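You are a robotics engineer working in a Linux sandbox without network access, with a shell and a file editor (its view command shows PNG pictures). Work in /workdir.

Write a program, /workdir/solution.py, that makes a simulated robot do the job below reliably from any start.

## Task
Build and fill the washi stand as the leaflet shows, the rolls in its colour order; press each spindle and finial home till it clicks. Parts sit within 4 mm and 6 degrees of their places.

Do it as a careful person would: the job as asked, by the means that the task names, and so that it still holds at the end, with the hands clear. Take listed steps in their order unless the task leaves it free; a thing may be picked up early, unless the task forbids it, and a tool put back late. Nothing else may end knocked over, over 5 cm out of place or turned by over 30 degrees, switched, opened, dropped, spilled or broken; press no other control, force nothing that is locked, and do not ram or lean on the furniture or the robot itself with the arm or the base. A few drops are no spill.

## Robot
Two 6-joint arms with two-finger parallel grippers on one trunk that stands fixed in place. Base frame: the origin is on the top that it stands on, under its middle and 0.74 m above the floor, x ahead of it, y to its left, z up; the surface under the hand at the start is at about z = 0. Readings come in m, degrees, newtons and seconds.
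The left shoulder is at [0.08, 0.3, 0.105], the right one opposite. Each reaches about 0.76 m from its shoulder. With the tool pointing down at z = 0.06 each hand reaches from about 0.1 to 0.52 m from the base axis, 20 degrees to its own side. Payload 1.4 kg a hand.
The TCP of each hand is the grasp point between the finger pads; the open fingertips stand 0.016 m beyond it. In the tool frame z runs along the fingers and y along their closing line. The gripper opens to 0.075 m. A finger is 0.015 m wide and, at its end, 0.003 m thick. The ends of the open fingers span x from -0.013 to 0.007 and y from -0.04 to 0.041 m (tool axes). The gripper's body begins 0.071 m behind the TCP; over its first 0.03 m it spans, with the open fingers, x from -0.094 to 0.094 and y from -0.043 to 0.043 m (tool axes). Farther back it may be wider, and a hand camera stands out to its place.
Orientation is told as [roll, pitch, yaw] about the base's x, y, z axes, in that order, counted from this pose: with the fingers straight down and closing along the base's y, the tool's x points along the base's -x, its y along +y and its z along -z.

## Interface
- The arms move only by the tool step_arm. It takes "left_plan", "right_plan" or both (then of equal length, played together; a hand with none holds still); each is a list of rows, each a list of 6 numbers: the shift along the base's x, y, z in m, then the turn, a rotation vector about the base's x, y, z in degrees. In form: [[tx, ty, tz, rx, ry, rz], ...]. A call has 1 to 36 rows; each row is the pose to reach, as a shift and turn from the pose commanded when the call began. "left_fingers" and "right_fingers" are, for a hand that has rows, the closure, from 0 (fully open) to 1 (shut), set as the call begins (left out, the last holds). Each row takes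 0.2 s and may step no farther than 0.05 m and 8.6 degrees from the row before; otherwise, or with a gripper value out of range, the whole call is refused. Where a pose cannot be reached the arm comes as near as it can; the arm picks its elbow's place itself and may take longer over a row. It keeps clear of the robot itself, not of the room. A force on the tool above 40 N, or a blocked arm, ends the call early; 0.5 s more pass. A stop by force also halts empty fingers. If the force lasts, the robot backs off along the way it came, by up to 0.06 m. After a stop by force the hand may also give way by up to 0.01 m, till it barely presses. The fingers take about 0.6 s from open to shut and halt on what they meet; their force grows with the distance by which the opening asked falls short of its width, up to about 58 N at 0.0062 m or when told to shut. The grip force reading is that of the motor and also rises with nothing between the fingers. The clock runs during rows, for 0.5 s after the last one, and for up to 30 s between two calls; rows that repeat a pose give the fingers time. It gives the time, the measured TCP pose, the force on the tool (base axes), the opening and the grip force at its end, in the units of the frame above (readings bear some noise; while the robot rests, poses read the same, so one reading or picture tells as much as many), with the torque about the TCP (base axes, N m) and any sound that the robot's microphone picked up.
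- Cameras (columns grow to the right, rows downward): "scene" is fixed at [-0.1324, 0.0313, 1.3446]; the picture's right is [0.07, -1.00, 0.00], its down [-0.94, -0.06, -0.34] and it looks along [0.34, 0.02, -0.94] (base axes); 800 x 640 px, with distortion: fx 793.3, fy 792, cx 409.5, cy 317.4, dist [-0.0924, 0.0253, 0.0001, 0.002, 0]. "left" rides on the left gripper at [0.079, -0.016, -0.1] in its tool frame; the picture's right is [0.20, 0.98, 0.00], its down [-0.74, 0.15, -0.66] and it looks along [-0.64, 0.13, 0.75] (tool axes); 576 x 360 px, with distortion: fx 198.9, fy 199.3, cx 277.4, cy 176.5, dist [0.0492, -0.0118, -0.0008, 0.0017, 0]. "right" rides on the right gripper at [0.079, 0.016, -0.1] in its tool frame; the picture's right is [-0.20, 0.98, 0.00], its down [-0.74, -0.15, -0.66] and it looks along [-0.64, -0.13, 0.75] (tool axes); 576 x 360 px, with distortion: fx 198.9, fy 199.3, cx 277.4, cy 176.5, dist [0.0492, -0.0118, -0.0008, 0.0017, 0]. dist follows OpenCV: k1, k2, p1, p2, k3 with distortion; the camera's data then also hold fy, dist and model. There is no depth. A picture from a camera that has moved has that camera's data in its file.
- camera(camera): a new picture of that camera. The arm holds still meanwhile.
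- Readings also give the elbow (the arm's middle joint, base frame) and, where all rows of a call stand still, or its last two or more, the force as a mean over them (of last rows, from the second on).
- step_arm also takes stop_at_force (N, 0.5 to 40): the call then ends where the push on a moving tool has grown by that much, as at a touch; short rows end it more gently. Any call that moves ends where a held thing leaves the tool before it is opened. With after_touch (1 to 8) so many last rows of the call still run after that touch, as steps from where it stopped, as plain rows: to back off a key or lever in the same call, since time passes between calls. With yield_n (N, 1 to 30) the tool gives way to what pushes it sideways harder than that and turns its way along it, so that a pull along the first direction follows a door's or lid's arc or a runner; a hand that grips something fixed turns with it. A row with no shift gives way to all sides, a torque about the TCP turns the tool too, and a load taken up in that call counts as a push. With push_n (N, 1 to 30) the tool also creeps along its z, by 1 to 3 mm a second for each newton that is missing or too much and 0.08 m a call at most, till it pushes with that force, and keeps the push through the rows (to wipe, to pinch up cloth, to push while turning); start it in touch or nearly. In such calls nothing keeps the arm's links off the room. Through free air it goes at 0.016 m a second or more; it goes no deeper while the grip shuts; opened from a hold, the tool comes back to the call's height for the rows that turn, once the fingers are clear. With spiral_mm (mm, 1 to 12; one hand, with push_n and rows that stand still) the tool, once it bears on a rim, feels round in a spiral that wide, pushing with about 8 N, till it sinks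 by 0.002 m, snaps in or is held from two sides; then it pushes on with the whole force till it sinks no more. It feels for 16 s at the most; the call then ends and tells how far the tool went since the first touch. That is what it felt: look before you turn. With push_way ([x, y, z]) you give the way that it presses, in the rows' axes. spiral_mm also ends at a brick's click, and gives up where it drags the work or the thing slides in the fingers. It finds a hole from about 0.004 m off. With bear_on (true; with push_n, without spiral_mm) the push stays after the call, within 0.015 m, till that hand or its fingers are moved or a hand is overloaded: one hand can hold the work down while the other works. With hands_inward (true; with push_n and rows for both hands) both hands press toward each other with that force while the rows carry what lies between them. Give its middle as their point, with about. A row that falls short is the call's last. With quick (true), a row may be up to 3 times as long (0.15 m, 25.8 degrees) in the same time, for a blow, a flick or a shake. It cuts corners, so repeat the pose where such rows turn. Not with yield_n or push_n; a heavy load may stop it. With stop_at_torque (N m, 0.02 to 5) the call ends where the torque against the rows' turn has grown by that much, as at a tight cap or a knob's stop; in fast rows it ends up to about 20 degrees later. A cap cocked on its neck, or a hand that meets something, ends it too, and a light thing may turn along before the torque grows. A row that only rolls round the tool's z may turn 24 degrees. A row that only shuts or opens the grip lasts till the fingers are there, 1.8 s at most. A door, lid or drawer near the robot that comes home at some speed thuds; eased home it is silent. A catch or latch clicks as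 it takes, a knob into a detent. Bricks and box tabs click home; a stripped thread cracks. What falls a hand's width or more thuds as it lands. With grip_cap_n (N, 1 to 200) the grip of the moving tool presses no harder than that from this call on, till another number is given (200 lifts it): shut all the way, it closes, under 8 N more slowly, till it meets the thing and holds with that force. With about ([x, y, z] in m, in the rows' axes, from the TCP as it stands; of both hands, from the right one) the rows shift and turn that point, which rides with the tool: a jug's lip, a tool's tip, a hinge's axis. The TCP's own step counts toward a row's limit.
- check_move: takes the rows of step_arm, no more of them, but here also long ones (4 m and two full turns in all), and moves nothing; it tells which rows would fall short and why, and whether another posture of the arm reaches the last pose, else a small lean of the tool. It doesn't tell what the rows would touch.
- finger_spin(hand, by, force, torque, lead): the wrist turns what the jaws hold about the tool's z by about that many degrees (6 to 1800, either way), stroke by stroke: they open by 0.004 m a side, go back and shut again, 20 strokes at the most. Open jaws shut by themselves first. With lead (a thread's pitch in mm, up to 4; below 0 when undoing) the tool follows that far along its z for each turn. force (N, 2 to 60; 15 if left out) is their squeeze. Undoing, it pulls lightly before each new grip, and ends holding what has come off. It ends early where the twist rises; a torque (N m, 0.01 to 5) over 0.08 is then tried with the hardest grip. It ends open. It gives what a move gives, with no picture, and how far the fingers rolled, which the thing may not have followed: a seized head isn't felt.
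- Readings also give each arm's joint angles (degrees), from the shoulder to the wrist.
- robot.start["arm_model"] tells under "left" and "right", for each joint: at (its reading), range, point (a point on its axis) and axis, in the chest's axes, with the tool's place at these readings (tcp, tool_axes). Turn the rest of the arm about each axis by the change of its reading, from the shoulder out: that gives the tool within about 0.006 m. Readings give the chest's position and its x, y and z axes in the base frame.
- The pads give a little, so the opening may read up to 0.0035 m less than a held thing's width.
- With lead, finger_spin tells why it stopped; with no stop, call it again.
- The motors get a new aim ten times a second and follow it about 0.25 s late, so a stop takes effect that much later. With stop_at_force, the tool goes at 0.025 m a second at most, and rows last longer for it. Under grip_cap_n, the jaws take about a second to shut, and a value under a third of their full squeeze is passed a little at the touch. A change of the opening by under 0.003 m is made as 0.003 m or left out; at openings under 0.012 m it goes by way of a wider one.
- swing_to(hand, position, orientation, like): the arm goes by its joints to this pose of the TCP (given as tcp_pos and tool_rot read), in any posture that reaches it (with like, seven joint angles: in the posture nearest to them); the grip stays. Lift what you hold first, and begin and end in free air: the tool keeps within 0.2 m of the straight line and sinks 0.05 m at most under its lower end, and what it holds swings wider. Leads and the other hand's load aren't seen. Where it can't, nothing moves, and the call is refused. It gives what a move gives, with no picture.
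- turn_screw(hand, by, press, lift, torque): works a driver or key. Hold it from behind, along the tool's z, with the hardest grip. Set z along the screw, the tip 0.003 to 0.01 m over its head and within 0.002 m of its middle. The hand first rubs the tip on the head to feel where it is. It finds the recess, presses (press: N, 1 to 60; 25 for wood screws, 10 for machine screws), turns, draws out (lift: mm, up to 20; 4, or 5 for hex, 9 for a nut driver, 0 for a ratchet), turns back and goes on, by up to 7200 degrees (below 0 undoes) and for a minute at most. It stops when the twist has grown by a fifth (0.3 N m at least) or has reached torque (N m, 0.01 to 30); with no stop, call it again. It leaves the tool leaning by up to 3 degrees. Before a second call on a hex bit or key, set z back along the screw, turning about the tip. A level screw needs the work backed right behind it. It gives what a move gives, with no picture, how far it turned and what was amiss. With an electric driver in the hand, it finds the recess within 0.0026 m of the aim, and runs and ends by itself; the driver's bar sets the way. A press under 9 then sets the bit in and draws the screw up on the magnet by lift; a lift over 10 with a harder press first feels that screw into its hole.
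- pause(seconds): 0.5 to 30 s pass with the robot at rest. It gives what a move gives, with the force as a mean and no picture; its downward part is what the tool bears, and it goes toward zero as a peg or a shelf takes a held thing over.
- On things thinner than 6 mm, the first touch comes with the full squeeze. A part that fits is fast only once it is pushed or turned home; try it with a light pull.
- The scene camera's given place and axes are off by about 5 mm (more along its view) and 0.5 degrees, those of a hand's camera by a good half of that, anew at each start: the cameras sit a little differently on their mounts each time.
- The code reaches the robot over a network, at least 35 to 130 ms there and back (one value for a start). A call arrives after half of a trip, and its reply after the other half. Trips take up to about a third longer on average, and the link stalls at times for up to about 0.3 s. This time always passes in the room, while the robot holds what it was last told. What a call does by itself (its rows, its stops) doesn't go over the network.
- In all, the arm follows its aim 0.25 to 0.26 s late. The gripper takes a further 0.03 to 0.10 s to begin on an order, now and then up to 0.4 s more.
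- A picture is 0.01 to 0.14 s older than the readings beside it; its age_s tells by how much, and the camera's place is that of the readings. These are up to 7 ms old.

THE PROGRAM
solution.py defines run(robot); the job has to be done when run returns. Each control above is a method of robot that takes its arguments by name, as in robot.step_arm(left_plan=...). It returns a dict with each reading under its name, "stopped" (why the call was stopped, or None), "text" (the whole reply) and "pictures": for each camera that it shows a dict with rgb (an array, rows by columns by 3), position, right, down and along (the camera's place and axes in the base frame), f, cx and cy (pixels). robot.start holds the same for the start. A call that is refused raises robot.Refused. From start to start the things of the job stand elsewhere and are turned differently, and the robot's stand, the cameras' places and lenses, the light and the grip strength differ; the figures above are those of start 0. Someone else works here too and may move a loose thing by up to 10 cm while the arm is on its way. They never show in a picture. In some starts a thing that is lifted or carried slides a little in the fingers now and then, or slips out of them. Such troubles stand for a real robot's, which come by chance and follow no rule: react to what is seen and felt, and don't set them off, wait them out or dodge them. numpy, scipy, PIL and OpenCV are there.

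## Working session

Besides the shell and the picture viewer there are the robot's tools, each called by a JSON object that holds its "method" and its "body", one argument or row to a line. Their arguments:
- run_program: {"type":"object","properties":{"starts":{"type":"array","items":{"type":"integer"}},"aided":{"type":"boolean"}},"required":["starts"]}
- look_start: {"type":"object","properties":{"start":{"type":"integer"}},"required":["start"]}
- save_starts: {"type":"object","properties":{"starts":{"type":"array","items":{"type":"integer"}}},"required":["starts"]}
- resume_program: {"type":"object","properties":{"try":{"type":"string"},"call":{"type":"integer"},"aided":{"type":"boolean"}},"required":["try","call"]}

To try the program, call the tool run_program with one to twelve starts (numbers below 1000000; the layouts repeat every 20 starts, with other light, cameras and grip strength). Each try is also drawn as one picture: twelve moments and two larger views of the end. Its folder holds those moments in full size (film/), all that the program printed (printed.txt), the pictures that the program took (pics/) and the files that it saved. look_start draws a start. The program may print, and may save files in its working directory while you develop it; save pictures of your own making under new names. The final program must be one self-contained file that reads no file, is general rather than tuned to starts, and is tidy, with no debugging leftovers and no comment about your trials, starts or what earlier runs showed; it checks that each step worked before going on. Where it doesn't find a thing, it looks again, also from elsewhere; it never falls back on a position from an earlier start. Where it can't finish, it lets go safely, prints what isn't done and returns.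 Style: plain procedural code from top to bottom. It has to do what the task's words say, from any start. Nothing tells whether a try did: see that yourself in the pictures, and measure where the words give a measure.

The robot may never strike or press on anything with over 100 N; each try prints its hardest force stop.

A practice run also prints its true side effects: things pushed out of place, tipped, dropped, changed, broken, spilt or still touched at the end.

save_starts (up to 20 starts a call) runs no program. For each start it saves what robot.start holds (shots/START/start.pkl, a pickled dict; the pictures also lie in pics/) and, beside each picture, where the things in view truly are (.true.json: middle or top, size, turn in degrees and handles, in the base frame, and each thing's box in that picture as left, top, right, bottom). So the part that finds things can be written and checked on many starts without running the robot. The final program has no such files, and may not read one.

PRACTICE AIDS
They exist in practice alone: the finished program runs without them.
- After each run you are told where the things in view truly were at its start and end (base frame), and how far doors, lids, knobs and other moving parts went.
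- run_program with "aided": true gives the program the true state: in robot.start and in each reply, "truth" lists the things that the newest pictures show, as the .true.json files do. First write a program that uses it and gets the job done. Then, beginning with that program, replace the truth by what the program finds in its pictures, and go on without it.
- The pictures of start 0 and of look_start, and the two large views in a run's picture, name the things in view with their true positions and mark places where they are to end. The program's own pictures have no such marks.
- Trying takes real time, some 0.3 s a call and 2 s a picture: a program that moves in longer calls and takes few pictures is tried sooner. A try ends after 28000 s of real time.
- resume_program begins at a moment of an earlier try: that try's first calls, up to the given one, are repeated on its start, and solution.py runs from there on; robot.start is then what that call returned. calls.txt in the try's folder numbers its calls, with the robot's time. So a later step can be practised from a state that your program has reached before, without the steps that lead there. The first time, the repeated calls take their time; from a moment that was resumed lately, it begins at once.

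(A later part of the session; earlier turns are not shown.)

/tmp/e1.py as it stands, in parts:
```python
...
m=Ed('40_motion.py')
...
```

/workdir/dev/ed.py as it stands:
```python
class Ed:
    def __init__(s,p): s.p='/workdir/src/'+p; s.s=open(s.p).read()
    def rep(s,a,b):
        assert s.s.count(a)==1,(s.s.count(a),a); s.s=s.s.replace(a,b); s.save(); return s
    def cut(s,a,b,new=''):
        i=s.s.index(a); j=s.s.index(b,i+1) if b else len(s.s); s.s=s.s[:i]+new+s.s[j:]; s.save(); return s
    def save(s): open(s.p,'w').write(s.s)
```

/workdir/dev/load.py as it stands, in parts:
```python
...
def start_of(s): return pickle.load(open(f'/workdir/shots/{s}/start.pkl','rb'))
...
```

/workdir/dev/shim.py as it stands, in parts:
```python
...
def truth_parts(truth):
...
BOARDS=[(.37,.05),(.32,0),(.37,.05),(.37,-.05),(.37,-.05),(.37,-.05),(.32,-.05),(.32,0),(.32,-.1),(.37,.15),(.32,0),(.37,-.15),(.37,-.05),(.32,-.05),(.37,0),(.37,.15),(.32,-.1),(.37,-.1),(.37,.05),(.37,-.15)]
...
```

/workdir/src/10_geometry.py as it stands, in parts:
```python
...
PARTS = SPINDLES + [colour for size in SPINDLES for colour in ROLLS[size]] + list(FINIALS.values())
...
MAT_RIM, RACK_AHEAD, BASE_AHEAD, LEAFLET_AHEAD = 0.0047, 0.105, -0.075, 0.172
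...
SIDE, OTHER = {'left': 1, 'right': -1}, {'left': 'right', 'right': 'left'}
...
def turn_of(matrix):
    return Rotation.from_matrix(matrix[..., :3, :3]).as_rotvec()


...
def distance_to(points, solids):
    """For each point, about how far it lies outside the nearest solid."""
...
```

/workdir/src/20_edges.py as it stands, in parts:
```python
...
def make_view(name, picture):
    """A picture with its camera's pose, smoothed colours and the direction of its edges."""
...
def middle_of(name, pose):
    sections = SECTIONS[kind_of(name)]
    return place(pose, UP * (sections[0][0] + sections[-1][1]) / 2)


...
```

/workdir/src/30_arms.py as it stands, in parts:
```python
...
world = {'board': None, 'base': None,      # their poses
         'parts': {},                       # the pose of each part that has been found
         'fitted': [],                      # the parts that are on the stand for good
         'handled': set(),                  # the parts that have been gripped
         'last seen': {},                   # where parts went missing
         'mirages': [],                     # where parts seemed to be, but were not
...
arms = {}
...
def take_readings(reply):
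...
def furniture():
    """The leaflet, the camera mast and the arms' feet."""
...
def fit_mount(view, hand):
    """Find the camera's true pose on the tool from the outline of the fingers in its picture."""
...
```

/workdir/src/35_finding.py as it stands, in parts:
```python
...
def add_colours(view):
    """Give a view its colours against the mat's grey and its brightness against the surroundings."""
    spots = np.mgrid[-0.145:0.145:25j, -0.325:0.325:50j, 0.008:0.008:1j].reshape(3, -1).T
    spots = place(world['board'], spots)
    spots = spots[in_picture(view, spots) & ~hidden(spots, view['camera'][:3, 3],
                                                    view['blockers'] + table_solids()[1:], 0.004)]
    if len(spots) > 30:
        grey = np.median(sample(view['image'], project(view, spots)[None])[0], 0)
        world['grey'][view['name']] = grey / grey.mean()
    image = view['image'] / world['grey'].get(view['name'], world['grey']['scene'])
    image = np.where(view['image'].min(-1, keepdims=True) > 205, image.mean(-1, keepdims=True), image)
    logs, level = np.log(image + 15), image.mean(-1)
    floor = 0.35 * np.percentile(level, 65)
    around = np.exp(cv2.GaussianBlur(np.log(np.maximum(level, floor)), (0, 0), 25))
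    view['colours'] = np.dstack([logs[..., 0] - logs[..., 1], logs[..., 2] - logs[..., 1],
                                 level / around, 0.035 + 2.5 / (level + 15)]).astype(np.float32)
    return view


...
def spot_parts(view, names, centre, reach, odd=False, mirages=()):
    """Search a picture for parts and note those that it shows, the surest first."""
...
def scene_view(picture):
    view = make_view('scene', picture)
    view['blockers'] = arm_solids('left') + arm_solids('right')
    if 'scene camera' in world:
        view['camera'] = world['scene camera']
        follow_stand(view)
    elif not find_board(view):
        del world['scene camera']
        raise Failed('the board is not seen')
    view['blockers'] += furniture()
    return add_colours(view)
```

{"method": "save_starts", "body": {
  "starts": [72,1000,1001,1002,1003,1004,1005,1006,1007,1008,1009,1010,1011,1012,1013,1014,1015,1016,1017,1018]
}}

```text
shots/72: start.pkl, pics/000_scene.true.json, pics/000_right.true.json, pics/000_left.true.json
shots/1000: start.pkl, pics/000_scene.true.json, pics/000_right.true.json, pics/000_left.true.json
shots/1001: start.pkl, pics/000_scene.true.json, pics/000_right.true.json, pics/000_left.true.json
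shots/1002: start.pkl, pics/000_scene.true.json, pics/000_right.true.json, pics/000_left.true.json
shots/1003: start.pkl, pics/000_scene.true.json, pics/000_right.true.json, pics/000_left.true.json
shots/1004: start.pkl, pics/000_scene.true.json, pics/000_right.true.json, pics/000_left.true.json
shots/1005: start.pkl, pics/000_scene.true.json, pics/000_right.true.json, pics/000_left.true.json
shots/1006: start.pkl, pics/000_scene.true.json, pics/000_right.true.json, pics/000_left.true.json
shots/1007: start.pkl, pics/000_scene.true.json, pics/000_right.true.json, pics/000_left.true.json
shots/1008: start.pkl, pics/000_scene.true.json, pics/000_right.true.json, pics/000_left.true.json
shots/1009: start.pkl, pics/000_scene.true.json, pics/000_right.true.json, pics/000_left.true.json
shots/1010: start.pkl, pics/000_scene.true.json, pics/000_right.true.json, pics/000_left.true.json
shots/1011: start.pkl, pics/000_scene.true.json, pics/000_right.true.json, pics/000_left.true.json
shots/1012: start.pkl, pics/000_scene.true.json, pics/000_right.true.json, pics/000_left.true.json
shots/1013: start.pkl, pics/000_scene.true.json, pics/000_right.true.json, pics/000_left.true.json
shots/1014: start.pkl, pics/000_scene.true.json, pics/000_right.true.json, pics/000_left.true.json
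shots/1015: start.pkl, pics/000_scene.true.json, pics/000_right.true.json, pics/000_left.true.json
shots/1016: start.pkl, pics/000_scene.true.json, pics/000_right.true.json, pics/000_left.true.json
shots/1017: start.pkl, pics/000_scene.true.json, pics/000_right.true.json, pics/000_left.true.json
shots/1018: start.pkl, pics/000_scene.true.json, pics/000_right.true.json, pics/000_left.true.json
```

{"method": "save_starts", "body": {
  "starts": [1019,1020,1021,1022,1023,1024,1025,1026,1027,1028,1029,1030,1031,1032,1033,1034,1035,1036,1037,1038]
}}

```text
shots/1019: start.pkl, pics/000_scene.true.json, pics/000_right.true.json, pics/000_left.true.json
shots/1020: start.pkl, pics/000_scene.true.json, pics/000_right.true.json, pics/000_left.true.json
shots/1021: start.pkl, pics/000_scene.true.json, pics/000_right.true.json, pics/000_left.true.json
shots/1022: start.pkl, pics/000_scene.true.json, pics/000_right.true.json, pics/000_left.true.json
shots/1023: start.pkl, pics/000_scene.true.json, pics/000_right.true.json, pics/000_left.true.json
shots/1024: start.pkl, pics/000_scene.true.json, pics/000_right.true.json, pics/000_left.true.json
shots/1025: start.pkl, pics/000_scene.true.json, pics/000_right.true.json, pics/000_left.true.json
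shots/1026: start.pkl, pics/000_scene.true.json, pics/000_right.true.json, pics/000_left.true.json
shots/1027: start.pkl, pics/000_scene.true.json, pics/000_right.true.json, pics/000_left.true.json
shots/1028: start.pkl, pics/000_scene.true.json, pics/000_right.true.json, pics/000_left.true.json
shots/1029: start.pkl, pics/000_scene.true.json, pics/000_right.true.json, pics/000_left.true.json
shots/1030: start.pkl, pics/000_scene.true.json, pics/000_right.true.json, pics/000_left.true.json
shots/1031: start.pkl, pics/000_scene.true.json, pics/000_right.true.json, pics/000_left.true.json
shots/1032: start.pkl, pics/000_scene.true.json, pics/000_right.true.json, pics/000_left.true.json
shots/1033: start.pkl, pics/000_scene.true.json, pics/000_right.true.json, pics/000_left.true.json
shots/1034: start.pkl, pics/000_scene.true.json, pics/000_right.true.json, pics/000_left.true.json
shots/1035: start.pkl, pics/000_scene.true.json, pics/000_right.true.json, pics/000_left.true.json
shots/1036: start.pkl, pics/000_scene.true.json, pics/000_right.true.json, pics/000_left.true.json
shots/1037: start.pkl, pics/000_scene.true.json, pics/000_right.true.json, pics/000_left.true.json
shots/1038: start.pkl, pics/000_scene.true.json, pics/000_right.true.json, pics/000_left.true.json
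```

{"method": "save_starts", "body": {
  "starts": [1039,1040,1041,1042,1043,1044,1045,1046,1047,1048,1049,1050,1051,1052,1053,1054,1055,1056,1057,1058]
}}

```text
shots/1039: start.pkl, pics/000_scene.true.json, pics/000_right.true.json, pics/000_left.true.json
shots/1040: start.pkl, pics/000_scene.true.json, pics/000_right.true.json, pics/000_left.true.json
shots/1041: start.pkl, pics/000_scene.true.json, pics/000_right.true.json, pics/000_left.true.json
shots/1042: start.pkl, pics/000_scene.true.json, pics/000_right.true.json, pics/000_left.true.json
shots/1043: start.pkl, pics/000_scene.true.json, pics/000_right.true.json, pics/000_left.true.json
shots/1044: start.pkl, pics/000_scene.true.json, pics/000_right.true.json, pics/000_left.true.json
shots/1045: start.pkl, pics/000_scene.true.json, pics/000_right.true.json, pics/000_left.true.json
shots/1046: start.pkl, pics/000_scene.true.json, pics/000_right.true.json, pics/000_left.true.json
shots/1047: start.pkl, pics/000_scene.true.json, pics/000_right.true.json, pics/000_left.true.json
shots/1048: start.pkl, pics/000_scene.true.json, pics/000_right.true.json, pics/000_left.true.json
shots/1049: start.pkl, pics/000_scene.true.json, pics/000_right.true.json, pics/000_left.true.json
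shots/1050: start.pkl, pics/000_scene.true.json, pics/000_right.true.json, pics/000_left.true.json
shots/1051: start.pkl, pics/000_scene.true.json, pics/000_right.true.json, pics/000_left.true.json
shots/1052: start.pkl, pics/000_scene.true.json, pics/000_right.true.json, pics/000_left.true.json
shots/1053: start.pkl, pics/000_scene.true.json, pics/000_right.true.json, pics/000_left.true.json
shots/1054: start.pkl, pics/000_scene.true.json, pics/000_right.true.json, pics/000_left.true.json
shots/1055: start.pkl, pics/000_scene.true.json, pics/000_right.true.json, pics/000_left.true.json
shots/1056: start.pkl, pics/000_scene.true.json, pics/000_right.true.json, pics/000_left.true.json
shots/1057: start.pkl, pics/000_scene.true.json, pics/000_right.true.json, pics/000_left.true.json
shots/1058: start.pkl, pics/000_scene.true.json, pics/000_right.true.json, pics/000_left.true.json
```

{"method": "save_starts", "body": {
  "starts": [1059,1060,1061,1062,1063,1064,1065,1066,1067,1068,1069,1070,1071,1072,1073,1074,1075,1076,1077,1078]
}}

```text
shots/1059: start.pkl, pics/000_scene.true.json, pics/000_right.true.json, pics/000_left.true.json
shots/1060: start.pkl, pics/000_scene.true.json, pics/000_right.true.json, pics/000_left.true.json
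shots/1061: start.pkl, pics/000_scene.true.json, pics/000_right.true.json, pics/000_left.true.json
shots/1062: start.pkl, pics/000_scene.true.json, pics/000_right.true.json, pics/000_left.true.json
shots/1063: start.pkl, pics/000_scene.true.json, pics/000_right.true.json, pics/000_left.true.json
shots/1064: start.pkl, pics/000_scene.true.json, pics/000_right.true.json, pics/000_left.true.json
shots/1065: start.pkl, pics/000_scene.true.json, pics/000_right.true.json, pics/000_left.true.json
shots/1066: start.pkl, pics/000_scene.true.json, pics/000_right.true.json, pics/000_left.true.json
shots/1067: start.pkl, pics/000_scene.true.json, pics/000_right.true.json, pics/000_left.true.json
shots/1068: start.pkl, pics/000_scene.true.json, pics/000_right.true.json, pics/000_left.true.json
shots/1069: start.pkl, pics/000_scene.true.json, pics/000_right.true.json, pics/000_left.true.json
shots/1070: start.pkl, pics/000_scene.true.json, pics/000_right.true.json, pics/000_left.true.json
shots/1071: start.pkl, pics/000_scene.true.json, pics/000_right.true.json, pics/000_left.true.json
shots/1072: start.pkl, pics/000_scene.true.json, pics/000_right.true.json, pics/000_left.true.json
shots/1073: start.pkl, pics/000_scene.true.json, pics/000_right.true.json, pics/000_left.true.json
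shots/1074: start.pkl, pics/000_scene.true.json, pics/000_right.true.json, pics/000_left.true.json
shots/1075: start.pkl, pics/000_scene.true.json, pics/000_right.true.json, pics/000_left.true.json
shots/1076: start.pkl, pics/000_scene.true.json, pics/000_right.true.json, pics/000_left.true.json
shots/1077: start.pkl, pics/000_scene.true.json, pics/000_right.true.json, pics/000_left.true.json
shots/1078: start.pkl, pics/000_scene.true.json, pics/000_right.true.json, pics/000_left.true.json
```

{"method": "save_starts", "body": {
  "starts": [1079,1080,1081,1082,1083,1084,1085,1086,1087,1088,1089,1090,1091,1092,1093,1094,1095,1096,1097,1098]
}}

```text
shots/1079: start.pkl, pics/000_scene.true.json, pics/000_right.true.json, pics/000_left.true.json
shots/1080: start.pkl, pics/000_scene.true.json, pics/000_right.true.json, pics/000_left.true.json
shots/1081: start.pkl, pics/000_scene.true.json, pics/000_right.true.json, pics/000_left.true.json
shots/1082: start.pkl, pics/000_scene.true.json, pics/000_right.true.json, pics/000_left.true.json
shots/1083: start.pkl, pics/000_scene.true.json, pics/000_right.true.json, pics/000_left.true.json
shots/1084: start.pkl, pics/000_scene.true.json, pics/000_right.true.json, pics/000_left.true.json
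shots/1085: start.pkl, pics/000_scene.true.json, pics/000_right.true.json, pics/000_left.true.json
shots/1086: start.pkl, pics/000_scene.true.json, pics/000_right.true.json, pics/000_left.true.json
shots/1087: start.pkl, pics/000_scene.true.json, pics/000_right.true.json, pics/000_left.true.json
shots/1088: start.pkl, pics/000_scene.true.json, pics/000_right.true.json, pics/000_left.true.json
shots/1089: start.pkl, pics/000_scene.true.json, pics/000_right.true.json, pics/000_left.true.json
shots/1090: start.pkl, pics/000_scene.true.json, pics/000_right.true.json, pics/000_left.true.json
shots/1091: start.pkl, pics/000_scene.true.json, pics/000_right.true.json, pics/000_left.true.json
shots/1092: start.pkl, pics/000_scene.true.json, pics/000_right.true.json, pics/000_left.true.json
shots/1093: start.pkl, pics/000_scene.true.json, pics/000_right.true.json, pics/000_left.true.json
shots/1094: start.pkl, pics/000_scene.true.json, pics/000_right.true.json, pics/000_left.true.json
shots/1095: start.pkl, pics/000_scene.true.json, pics/000_right.true.json, pics/000_left.true.json
shots/1096: start.pkl, pics/000_scene.true.json, pics/000_right.true.json, pics/000_left.true.json
shots/1097: start.pkl, pics/000_scene.true.json, pics/000_right.true.json, pics/000_left.true.json
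shots/1098: start.pkl, pics/000_scene.true.json, pics/000_right.true.json, pics/000_left.true.json
```

{"method": "save_starts", "body": {
  "starts": [1099,1100,1101,1102,1103,1104,1105,1106,1107,1108,1109,1110,1111,1112,1113,1114,1115,1116,1117,1118]
}}

```text
shots/1099: start.pkl, pics/000_scene.true.json, pics/000_right.true.json, pics/000_left.true.json
shots/1100: start.pkl, pics/000_scene.true.json, pics/000_right.true.json, pics/000_left.true.json
shots/1101: start.pkl, pics/000_scene.true.json, pics/000_right.true.json, pics/000_left.true.json
shots/1102: start.pkl, pics/000_scene.true.json, pics/000_right.true.json, pics/000_left.true.json
shots/1103: start.pkl, pics/000_scene.true.json, pics/000_right.true.json, pics/000_left.true.json
shots/1104: start.pkl, pics/000_scene.true.json, pics/000_right.true.json, pics/000_left.true.json
shots/1105: start.pkl, pics/000_scene.true.json, pics/000_right.true.json, pics/000_left.true.json
shots/1106: start.pkl, pics/000_scene.true.json, pics/000_right.true.json, pics/000_left.true.json
shots/1107: start.pkl, pics/000_scene.true.json, pics/000_right.true.json, pics/000_left.true.json
shots/1108: start.pkl, pics/000_scene.true.json, pics/000_right.true.json, pics/000_left.true.json
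shots/1109: start.pkl, pics/000_scene.true.json, pics/000_right.true.json, pics/000_left.true.json
shots/1110: start.pkl, pics/000_scene.true.json, pics/000_right.true.json, pics/000_left.true.json
shots/1111: start.pkl, pics/000_scene.true.json, pics/000_right.true.json, pics/000_left.true.json
shots/1112: start.pkl, pics/000_scene.true.json, pics/000_right.true.json, pics/000_left.true.json
shots/1113: start.pkl, pics/000_scene.true.json, pics/000_right.true.json, pics/000_left.true.json
shots/1114: start.pkl, pics/000_scene.true.json, pics/000_right.true.json, pics/000_left.true.json
shots/1115: start.pkl, pics/000_scene.true.json, pics/000_right.true.json, pics/000_left.true.json
shots/1116: start.pkl, pics/000_scene.true.json, pics/000_right.true.json, pics/000_left.true.json
shots/1117: start.pkl, pics/000_scene.true.json, pics/000_right.true.json, pics/000_left.true.json
shots/1118: start.pkl, pics/000_scene.true.json, pics/000_right.true.json, pics/000_left.true.json
```

{"method": "save_starts", "body": {
  "starts": [1119,1120,1121,1122,1123,1124,1125,1126,1127,1128,1129,1130,1131,1132,1133,1134,1135,1136,1137,1138]
}}

```text
shots/1119: start.pkl, pics/000_scene.true.json, pics/000_right.true.json, pics/000_left.true.json
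shots/1120: start.pkl, pics/000_scene.true.json, pics/000_right.true.json, pics/000_left.true.json
shots/1121: start.pkl, pics/000_scene.true.json, pics/000_right.true.json, pics/000_left.true.json
shots/1122: start.pkl, pics/000_scene.true.json, pics/000_right.true.json, pics/000_left.true.json
shots/1123: start.pkl, pics/000_scene.true.json, pics/000_right.true.json, pics/000_left.true.json
shots/1124: start.pkl, pics/000_scene.true.json, pics/000_right.true.json, pics/000_left.true.json
shots/1125: start.pkl, pics/000_scene.true.json, pics/000_right.true.json, pics/000_left.true.json
shots/1126: start.pkl, pics/000_scene.true.json, pics/000_right.true.json, pics/000_left.true.json
shots/1127: start.pkl, pics/000_scene.true.json, pics/000_right.true.json, pics/000_left.true.json
shots/1128: start.pkl, pics/000_scene.true.json, pics/000_right.true.json, pics/000_left.true.json
shots/1129: start.pkl, pics/000_scene.true.json, pics/000_right.true.json, pics/000_left.true.json
shots/1130: start.pkl, pics/000_scene.true.json, pics/000_right.true.json, pics/000_left.true.json
shots/1131: start.pkl, pics/000_scene.true.json, pics/000_right.true.json, pics/000_left.true.json
shots/1132: start.pkl, pics/000_scene.true.json, pics/000_right.true.json, pics/000_left.true.json
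shots/1133: start.pkl, pics/000_scene.true.json, pics/000_right.true.json, pics/000_left.true.json
shots/1134: start.pkl, pics/000_scene.true.json, pics/000_right.true.json, pics/000_left.true.json
shots/1135: start.pkl, pics/000_scene.true.json, pics/000_right.true.json, pics/000_left.true.json
shots/1136: start.pkl, pics/000_scene.true.json, pics/000_right.true.json, pics/000_left.true.json
shots/1137: start.pkl, pics/000_scene.true.json, pics/000_right.true.json, pics/000_left.true.json
shots/1138: start.pkl, pics/000_scene.true.json, pics/000_right.true.json, pics/000_left.true.json
```

{"method": "save_starts", "body": {
  "starts": [1139,1140,1141,1142,1143,1144,1145,1146,1147,1148,1149,1150,1151,1152,1153,1154,1155,1156,1157,1158]
}}

```text
shots/1139: start.pkl, pics/000_scene.true.json, pics/000_right.true.json, pics/000_left.true.json
shots/1140: start.pkl, pics/000_scene.true.json, pics/000_right.true.json, pics/000_left.true.json
shots/1141: start.pkl, pics/000_scene.true.json, pics/000_right.true.json, pics/000_left.true.json
shots/1142: start.pkl, pics/000_scene.true.json, pics/000_right.true.json, pics/000_left.true.json
shots/1143: start.pkl, pics/000_scene.true.json, pics/000_right.true.json, pics/000_left.true.json
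shots/1144: start.pkl, pics/000_scene.true.json, pics/000_right.true.json, pics/000_left.true.json
shots/1145: start.pkl, pics/000_scene.true.json, pics/000_right.true.json, pics/000_left.true.json
shots/1146: start.pkl, pics/000_scene.true.json, pics/000_right.true.json, pics/000_left.true.json
shots/1147: start.pkl, pics/000_scene.true.json, pics/000_right.true.json, pics/000_left.true.json
shots/1148: start.pkl, pics/000_scene.true.json, pics/000_right.true.json, pics/000_left.true.json
shots/1149: start.pkl, pics/000_scene.true.json, pics/000_right.true.json, pics/000_left.true.json
shots/1150: start.pkl, pics/000_scene.true.json, pics/000_right.true.json, pics/000_left.true.json
shots/1151: start.pkl, pics/000_scene.true.json, pics/000_right.true.json, pics/000_left.true.json
shots/1152: start.pkl, pics/000_scene.true.json, pics/000_right.true.json, pics/000_left.true.json
shots/1153: start.pkl, pics/000_scene.true.json, pics/000_right.true.json, pics/000_left.true.json
shots/1154: start.pkl, pics/000_scene.true.json, pics/000_right.true.json, pics/000_left.true.json
shots/1155: start.pkl, pics/000_scene.true.json, pics/000_right.true.json, pics/000_left.true.json
shots/1156: start.pkl, pics/000_scene.true.json, pics/000_right.true.json, pics/000_left.true.json
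shots/1157: start.pkl, pics/000_scene.true.json, pics/000_right.true.json, pics/000_left.true.json
shots/1158: start.pkl, pics/000_scene.true.json, pics/000_right.true.json, pics/000_left.true.json
```

```bash
cd /workdir && export OMP_NUM_THREADS=1 OPENBLAS_NUM_THREADS=1 && python3 - <<'E'
exec(open('dev/ed.py').read())
e=Ed('35_finding.py')
if "world['grey']['scene']" in e.s:
    e.rep("world['grey'].get(view['name'], world['grey']['scene'])","world['grey'].get(view['name'], np.ones(3, np.float32))")
    e.rep('''    view['blockers'] += furniture()
    return add_colours(view)''','''    eye = view['camera'][:3, 3]                 # it may ride on the mast, which then hides nothing
    view['blockers'] += [solid for solid in furniture() if distance_to(eye, [solid]) > 0.05]
    return add_colours(view)''')
E
python3 -c "
import json; t=json.load(open('/workdir/shots/72/pics/000_scene.true.json')); print(str(t)[:500])"
cat > dev/survey.py <<'E'
exec(open('/workdir/dev/load.py').read())
import os,traceback
def one(s):
    world.update({'board':None,'base':None,'parts':{},'fitted':[],'handled':set(),'last seen':{},'mirages':[],'bad grips':[],'grey':{}}); world.pop('scene camera',None); arms.clear()
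    st=start_of(s); take_readings(st); p=st['pictures']['scene']
    mo=[]
    for h in SIDE:
        fit_mount(make_view(h,st['pictures'][h]),h); mo.append(np.round((arms[h]['mount']-arms[h]['given'])[:3,3]*1000,1).tolist())
    bx,by=BOARDS[s%20]; ok=True; t=time.process_time()
    try: v=scene_view(p)
    except Failed: ok=False
    err=(world['board'][:2,3]-[bx,by])*1000; yaw=np.degrees(turn_of(world['board'])[2]); berr=(world['base'][:2,3]-[bx+BASE_AHEAD,by])*1000
    R=dict(s=s,cam=np.round(p['position'],2).tolist(),f=round(p['f']),ok=ok,err=err.round().tolist(),yaw=round(yaw,1),mount=mo,wrong=[],n=0)
    if ok:
        spot_parts(v,PARTS,world['board'][:3,3],0.7)
        T=TR[s%20]
        for n,P in world['parts'].items():
            c=middle_of(n,P)[:2]-err/1000
            d=min(np.linalg.norm(middle_of(m,Q)[:2]-c) for m,Q in T.items() if m.split()[0]==n.split()[0]) if any(m.split()[0]==n.split()[0] for m in T) else -1
            if d>0.02: R['wrong'].append((n,round(d*1000)))
        R['n']=len(world['parts'])
    R['t']=round(time.process_time()-t)
    return R
TR={}
for s in sorted(int(x) for x in os.listdir('/workdir/shots')):
    T=truth_parts(json.load(open(f'/workdir/shots/{s}/pics/000_scene.true.json')))
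    if len(T)>len(TR.get(s%20,{})): TR[s%20]=T
for s in eval(sys.argv[1]):
    try: print(json.dumps(one(s)),flush=True)
    except Exception: print(json.dumps(dict(s=s,crash=traceback.format_exc()[-300:])),flush=True)
E
(python3 dev/survey.py "[72]+list(range(1000,1079))" > /tmp/sv1.txt 2>&1 &  python3 dev/survey.py "range(1079,1159)" > /tmp/sv2.txt 2>&1 & wait); wc -l /tmp/sv?.txt
```

```text
{'time_s': 0.0, 'things': [{'name': 'pink washi roll', 'centre': [0.384, -0.072, 0.015], 'size': [0.042, 0.042, 0.015], 'yaw': -45.0, 'tilt': 0, 'foot_top_z': [0.007, 0.022], 'box': [380, 294, 399, 313]}, {'name': 'red washi roll', 'centre': [0.356, 0.3, 0.012], 'size': [0.042, 0.042, 0.015], 'yaw': 2.0, 'tilt': 14, 'foot_top_z': [0.0, 0.025], 'box': [213, 332, 235, 352]}, {'name': 'orange washi roll', 'centre': [0.404, -0.395, 0.013], 'size': [0.042, 0.042, 0.015], 'yaw': 69.0, 'tilt': 16, 'foo
Still running in the background as job /tmp/bash_jobs.1000/c7912fbb6df1 (pid 13180).
```

```bash
cat /tmp/bash_jobs.1000/c7912fbb6df1/rc 2>/dev/null; wc -l /tmp/sv1.txt /tmp/sv2.txt; head -c 1500 /tmp/sv1.txt; cd /workdir; cat dev/survey.py
```

```text
   44 /tmp/sv1.txt
   44 /tmp/sv2.txt
   88 total
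{"s": 72, "cam": [-0.09, -0.02, 0.63], "f": 340, "ok": true, "err": [6.0, -1.0], "yaw": -0.6, "mount": [[-0.3, -0.2, 1.6], [0.2, 2.0, -1.6]], "wrong": [], "n": 14, "t": 12}
{"s": 1000, "cam": [-0.05, 0.07, 1.0], "f": 784, "ok": true, "err": [-1.0, 2.0], "yaw": -0.2, "mount": [[4.6, 2.8, 0.8], [0.2, -1.1, 2.1]], "wrong": [], "n": 14, "t": 14}
{"s": 1001, "cam": [-0.07, -0.02, 1.02], "f": 666, "ok": true, "err": [1.0, 5.0], "yaw": 0.2, "mount": [[0.5, 1.3, 1.0], [2.0, -3.0, 2.9]], "wrong": [], "n": 13, "t": 11}
{"s": 1002, "cam": [0.03, -0.14, 0.98], "f": 691, "ok": true, "err": [7.0, 4.0], "yaw": -0.1, "mount": [[1.3, 1.0, -1.3], [1.1, 0.3, -1.3]], "wrong": [], "n": 14, "t": 11}
{"s": 1003, "cam": [0.12, 0.06, 1.08], "f": 608, "ok": true, "err": [0.0, -2.0], "yaw": 0.3, "mount": [[2.1, 1.6, 2.6], [-2.7, 2.7, 3.4]], "wrong": [], "n": 14, "t": 12}
{"s": 1004, "cam": [-0.33, -1.52, 0.68], "f": 793, "ok": true, "err": [12.0, -9.0], "yaw": -0.3, "mount": [[2.8, -0.8, -4.7], [2.6, -1.5, 0.3]], "wrong": [], "n": 9, "t": 14}
{"s": 1005, "cam": [0.14, 0.1, 1.03], "f": 596, "ok": true, "err": [-8.0, 9.0], "yaw": 0.7, "mount": [[3.2, 0.5, -5.2], [0.8, 3.8, 0.5]], "wrong": [], "n": 15, "t": 13}
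{"s": 1006, "cam": [0.07, 0.18, 1.04], "f": 663, "ok": true, "err": [7.0, 3.0], "yaw": -0.1, "mount": [[1.1, -1.6, -0.1], [-2.9, -3.9, 3.8]], "wrong": [], "n": 14, "t": 13}
{"s": 1007, "cam": [-0.0, -0.05, 1.06], "f": 691, "ok": true, "err": [-9.0, 4.0], "yaw": -0.1, "mount": [[2.4, -0.6, -3.5], [-exec(open('/workdir/dev/load.py').read())
import os,traceback
def one(s):
    world.update({'board':None,'base':None,'parts':{},'fitted':[],'handled':set(),'last seen':{},'mirages':[],'bad grips':[],'grey':{}}); world.pop('scene camera',None); arms.clear()
    st=start_of(s); take_readings(st); p=st['pictures']['scene']
    mo=[]
    for h in SIDE:
        fit_mount(make_view(h,st['pictures'][h]),h); mo.append(np.round((arms[h]['mount']-arms[h]['given'])[:3,3]*1000,1).tolist())
    bx,by=BOARDS[s%20]; ok=True; t=time.process_time()
    try: v=scene_view(p)
    except Failed: ok=False
    err=(world['board'][:2,3]-[bx,by])*1000; yaw=np.degrees(turn_of(world['board'])[2]); berr=(world['base'][:2,3]-[bx+BASE_AHEAD,by])*1000
    R=dict(s=s,cam=np.round(p['position'],2).tolist(),f=round(p['f']),ok=ok,err=err.round().tolist(),yaw=round(yaw,1),mount=mo,wrong=[],n=0)
    if ok:
        spot_parts(v,PARTS,world['board'][:3,3],0.7)
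        T=TR[s%20]
        for n,P in world['parts'].items():
            c=middle_of(n,P)[:2]-err/1000
            d=min(np.linalg.norm(middle_of(m,Q)[:2]-c) for m,Q in T.items() if m.split()[0]==n.split()[0]) if any(m.split()[0]==n.split()[0] for m in T) else -1
            if d>0.02: R['wrong'].append((n,round(d*1000)))
        R['n']=len(world['parts'])
    R['t']=round(time.process_time()-t)
    return R
TR={}
for s in sorted(int(x) for x in os.listdir('/workdir/shots')):
    T=truth_parts(json.load(open(f'/workdir/shots/{s}/pics/000_scene.true.json')))
    if len(T)>len(TR.get(s%20,{})): TR[s%20]=T
for s in eval(sys.argv[1]):
    try: print(json.dumps(one(s)),flush=True)
    except Exception: print(json.dumps(dict(s=s,crash=traceback.format_exc()[-300:])),flush=True)
```

```bash
cd /workdir; cat /tmp/sv1.txt /tmp/sv2.txt | python3 -c "
import sys,json
import numpy as np
for l in sys.stdin:
    R=json.loads(l)
    if 'crash' in R: print(R); continue
    odd = not (-0.2<R['cam'][0]<0.25 and abs(R['cam'][1])<0.3 and R['cam'][2]>0.85)
    if odd or not R['ok'] or R['wrong'] or max(map(abs,R['err']))>15 or R['n']<12: print(R['s'],R['s']%20,R['cam'],R['f'],R['ok'],R['err'],R['yaw'],R['wrong'],R['n'],R['t'])
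"; ps aux | grep survey | head -3
```

```text
72 12 [-0.09, -0.02, 0.63] 340 True [6.0, -1.0] -0.6 [] 14 12
1004 4 [-0.33, -1.52, 0.68] 793 True [12.0, -9.0] -0.3 [] 9 14
1008 8 [-0.2, -0.14, 1.37] 793 True [-6.0, -0.0] -0.3 [] 14 12
1009 9 [0.05, -0.35, 0.93] 651 True [-4.0, 2.0] -0.0 [] 13 14
1015 15 [-0.53, -0.64, 0.8] 793 True [10.0, 17.0] 0.3 [] 11 16
1019 19 [-0.04, -0.94, 0.45] 758 True [10.0, -1.0] -0.2 [] 12 12
1027 7 [-0.23, -0.16, 1.34] 793 True [-14.0, -3.0] -0.1 [] 12 10
1029 9 [-0.14, -0.47, 0.73] 737 True [2.0, -5.0] 0.1 [] 14 13
1030 10 [-0.3, -0.62, 0.43] 726 True [6.0, 20.0] -0.4 [['yellow', 20]] 9 13
1034 14 [-0.04, 0.06, 1.06] 793 True [6.0, -5.0] -0.1 [] 11 11
1035 15 [-0.06, -0.44, 0.83] 690 True [-4.0, 1.0] 0.3 [] 14 16
1079 19 [-0.12, 0.32, 0.89] 789 True [-6.0, -5.0] 0.9 [] 13 12
1081 1 [0.02, -0.1, 1.04] 727 True [7.0, 10.0] -0.1 [['short', 52]] 14 11
1083 3 [-0.15, 0.35, 0.88] 653 True [10.0, -12.0] -0.4 [] 12 13
1089 9 [-0.0, -0.35, 0.91] 654 True [13.0, 4.0] -0.2 [] 13 14
1092 12 [0.11, -0.3, 1.02] 701 True [-13.0, -1.0] -0.3 [] 16 13
1093 13 [-0.2, -0.2, 1.38] 793 True [-2.0, 7.0] -0.8 [] 15 14
1095 15 [-0.33, -0.61, 1.02] 793 True [5.0, 6.0] 0.2 [] 11 16
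1097 17 [0.04, -0.15, 1.06] 716 True [-1.0, -3.0] -0.3 [] 11 10
1099 19 [-0.28, -1.16, 0.65] 793 True [16.0, 5.0] -0.3 [] 12 13
1107 7 [-0.35, -1.05, 1.34] 793 True [-6.0, 2.0] 0.3 [] 12 10
1109 9 [-0.1, -0.63, 1.12] 793 True [-17.0, -2.0] -0.4 [] 14 13
1111 11 [-0.46, -1.0, 0.82] 793 True [11.0, 8.0] -0.3 [] 11 15
1115 15 [0.06, -0.17, 1.02] 674 True [-2.0, 1.0] -0.7 [] 11 12
1118 18 [-0.23, -0.48, 0.76] 793 True [1.0, 4.0] -0.2 [] 11 12
1119 19 [-0.09, -0.02, 0.63] 455 True [-1.0, -2.0] -0.6 [] 13 11
agent    13233  0.0  0.0   4320  2644 ?        S    07:24   0:00 grep survey
```

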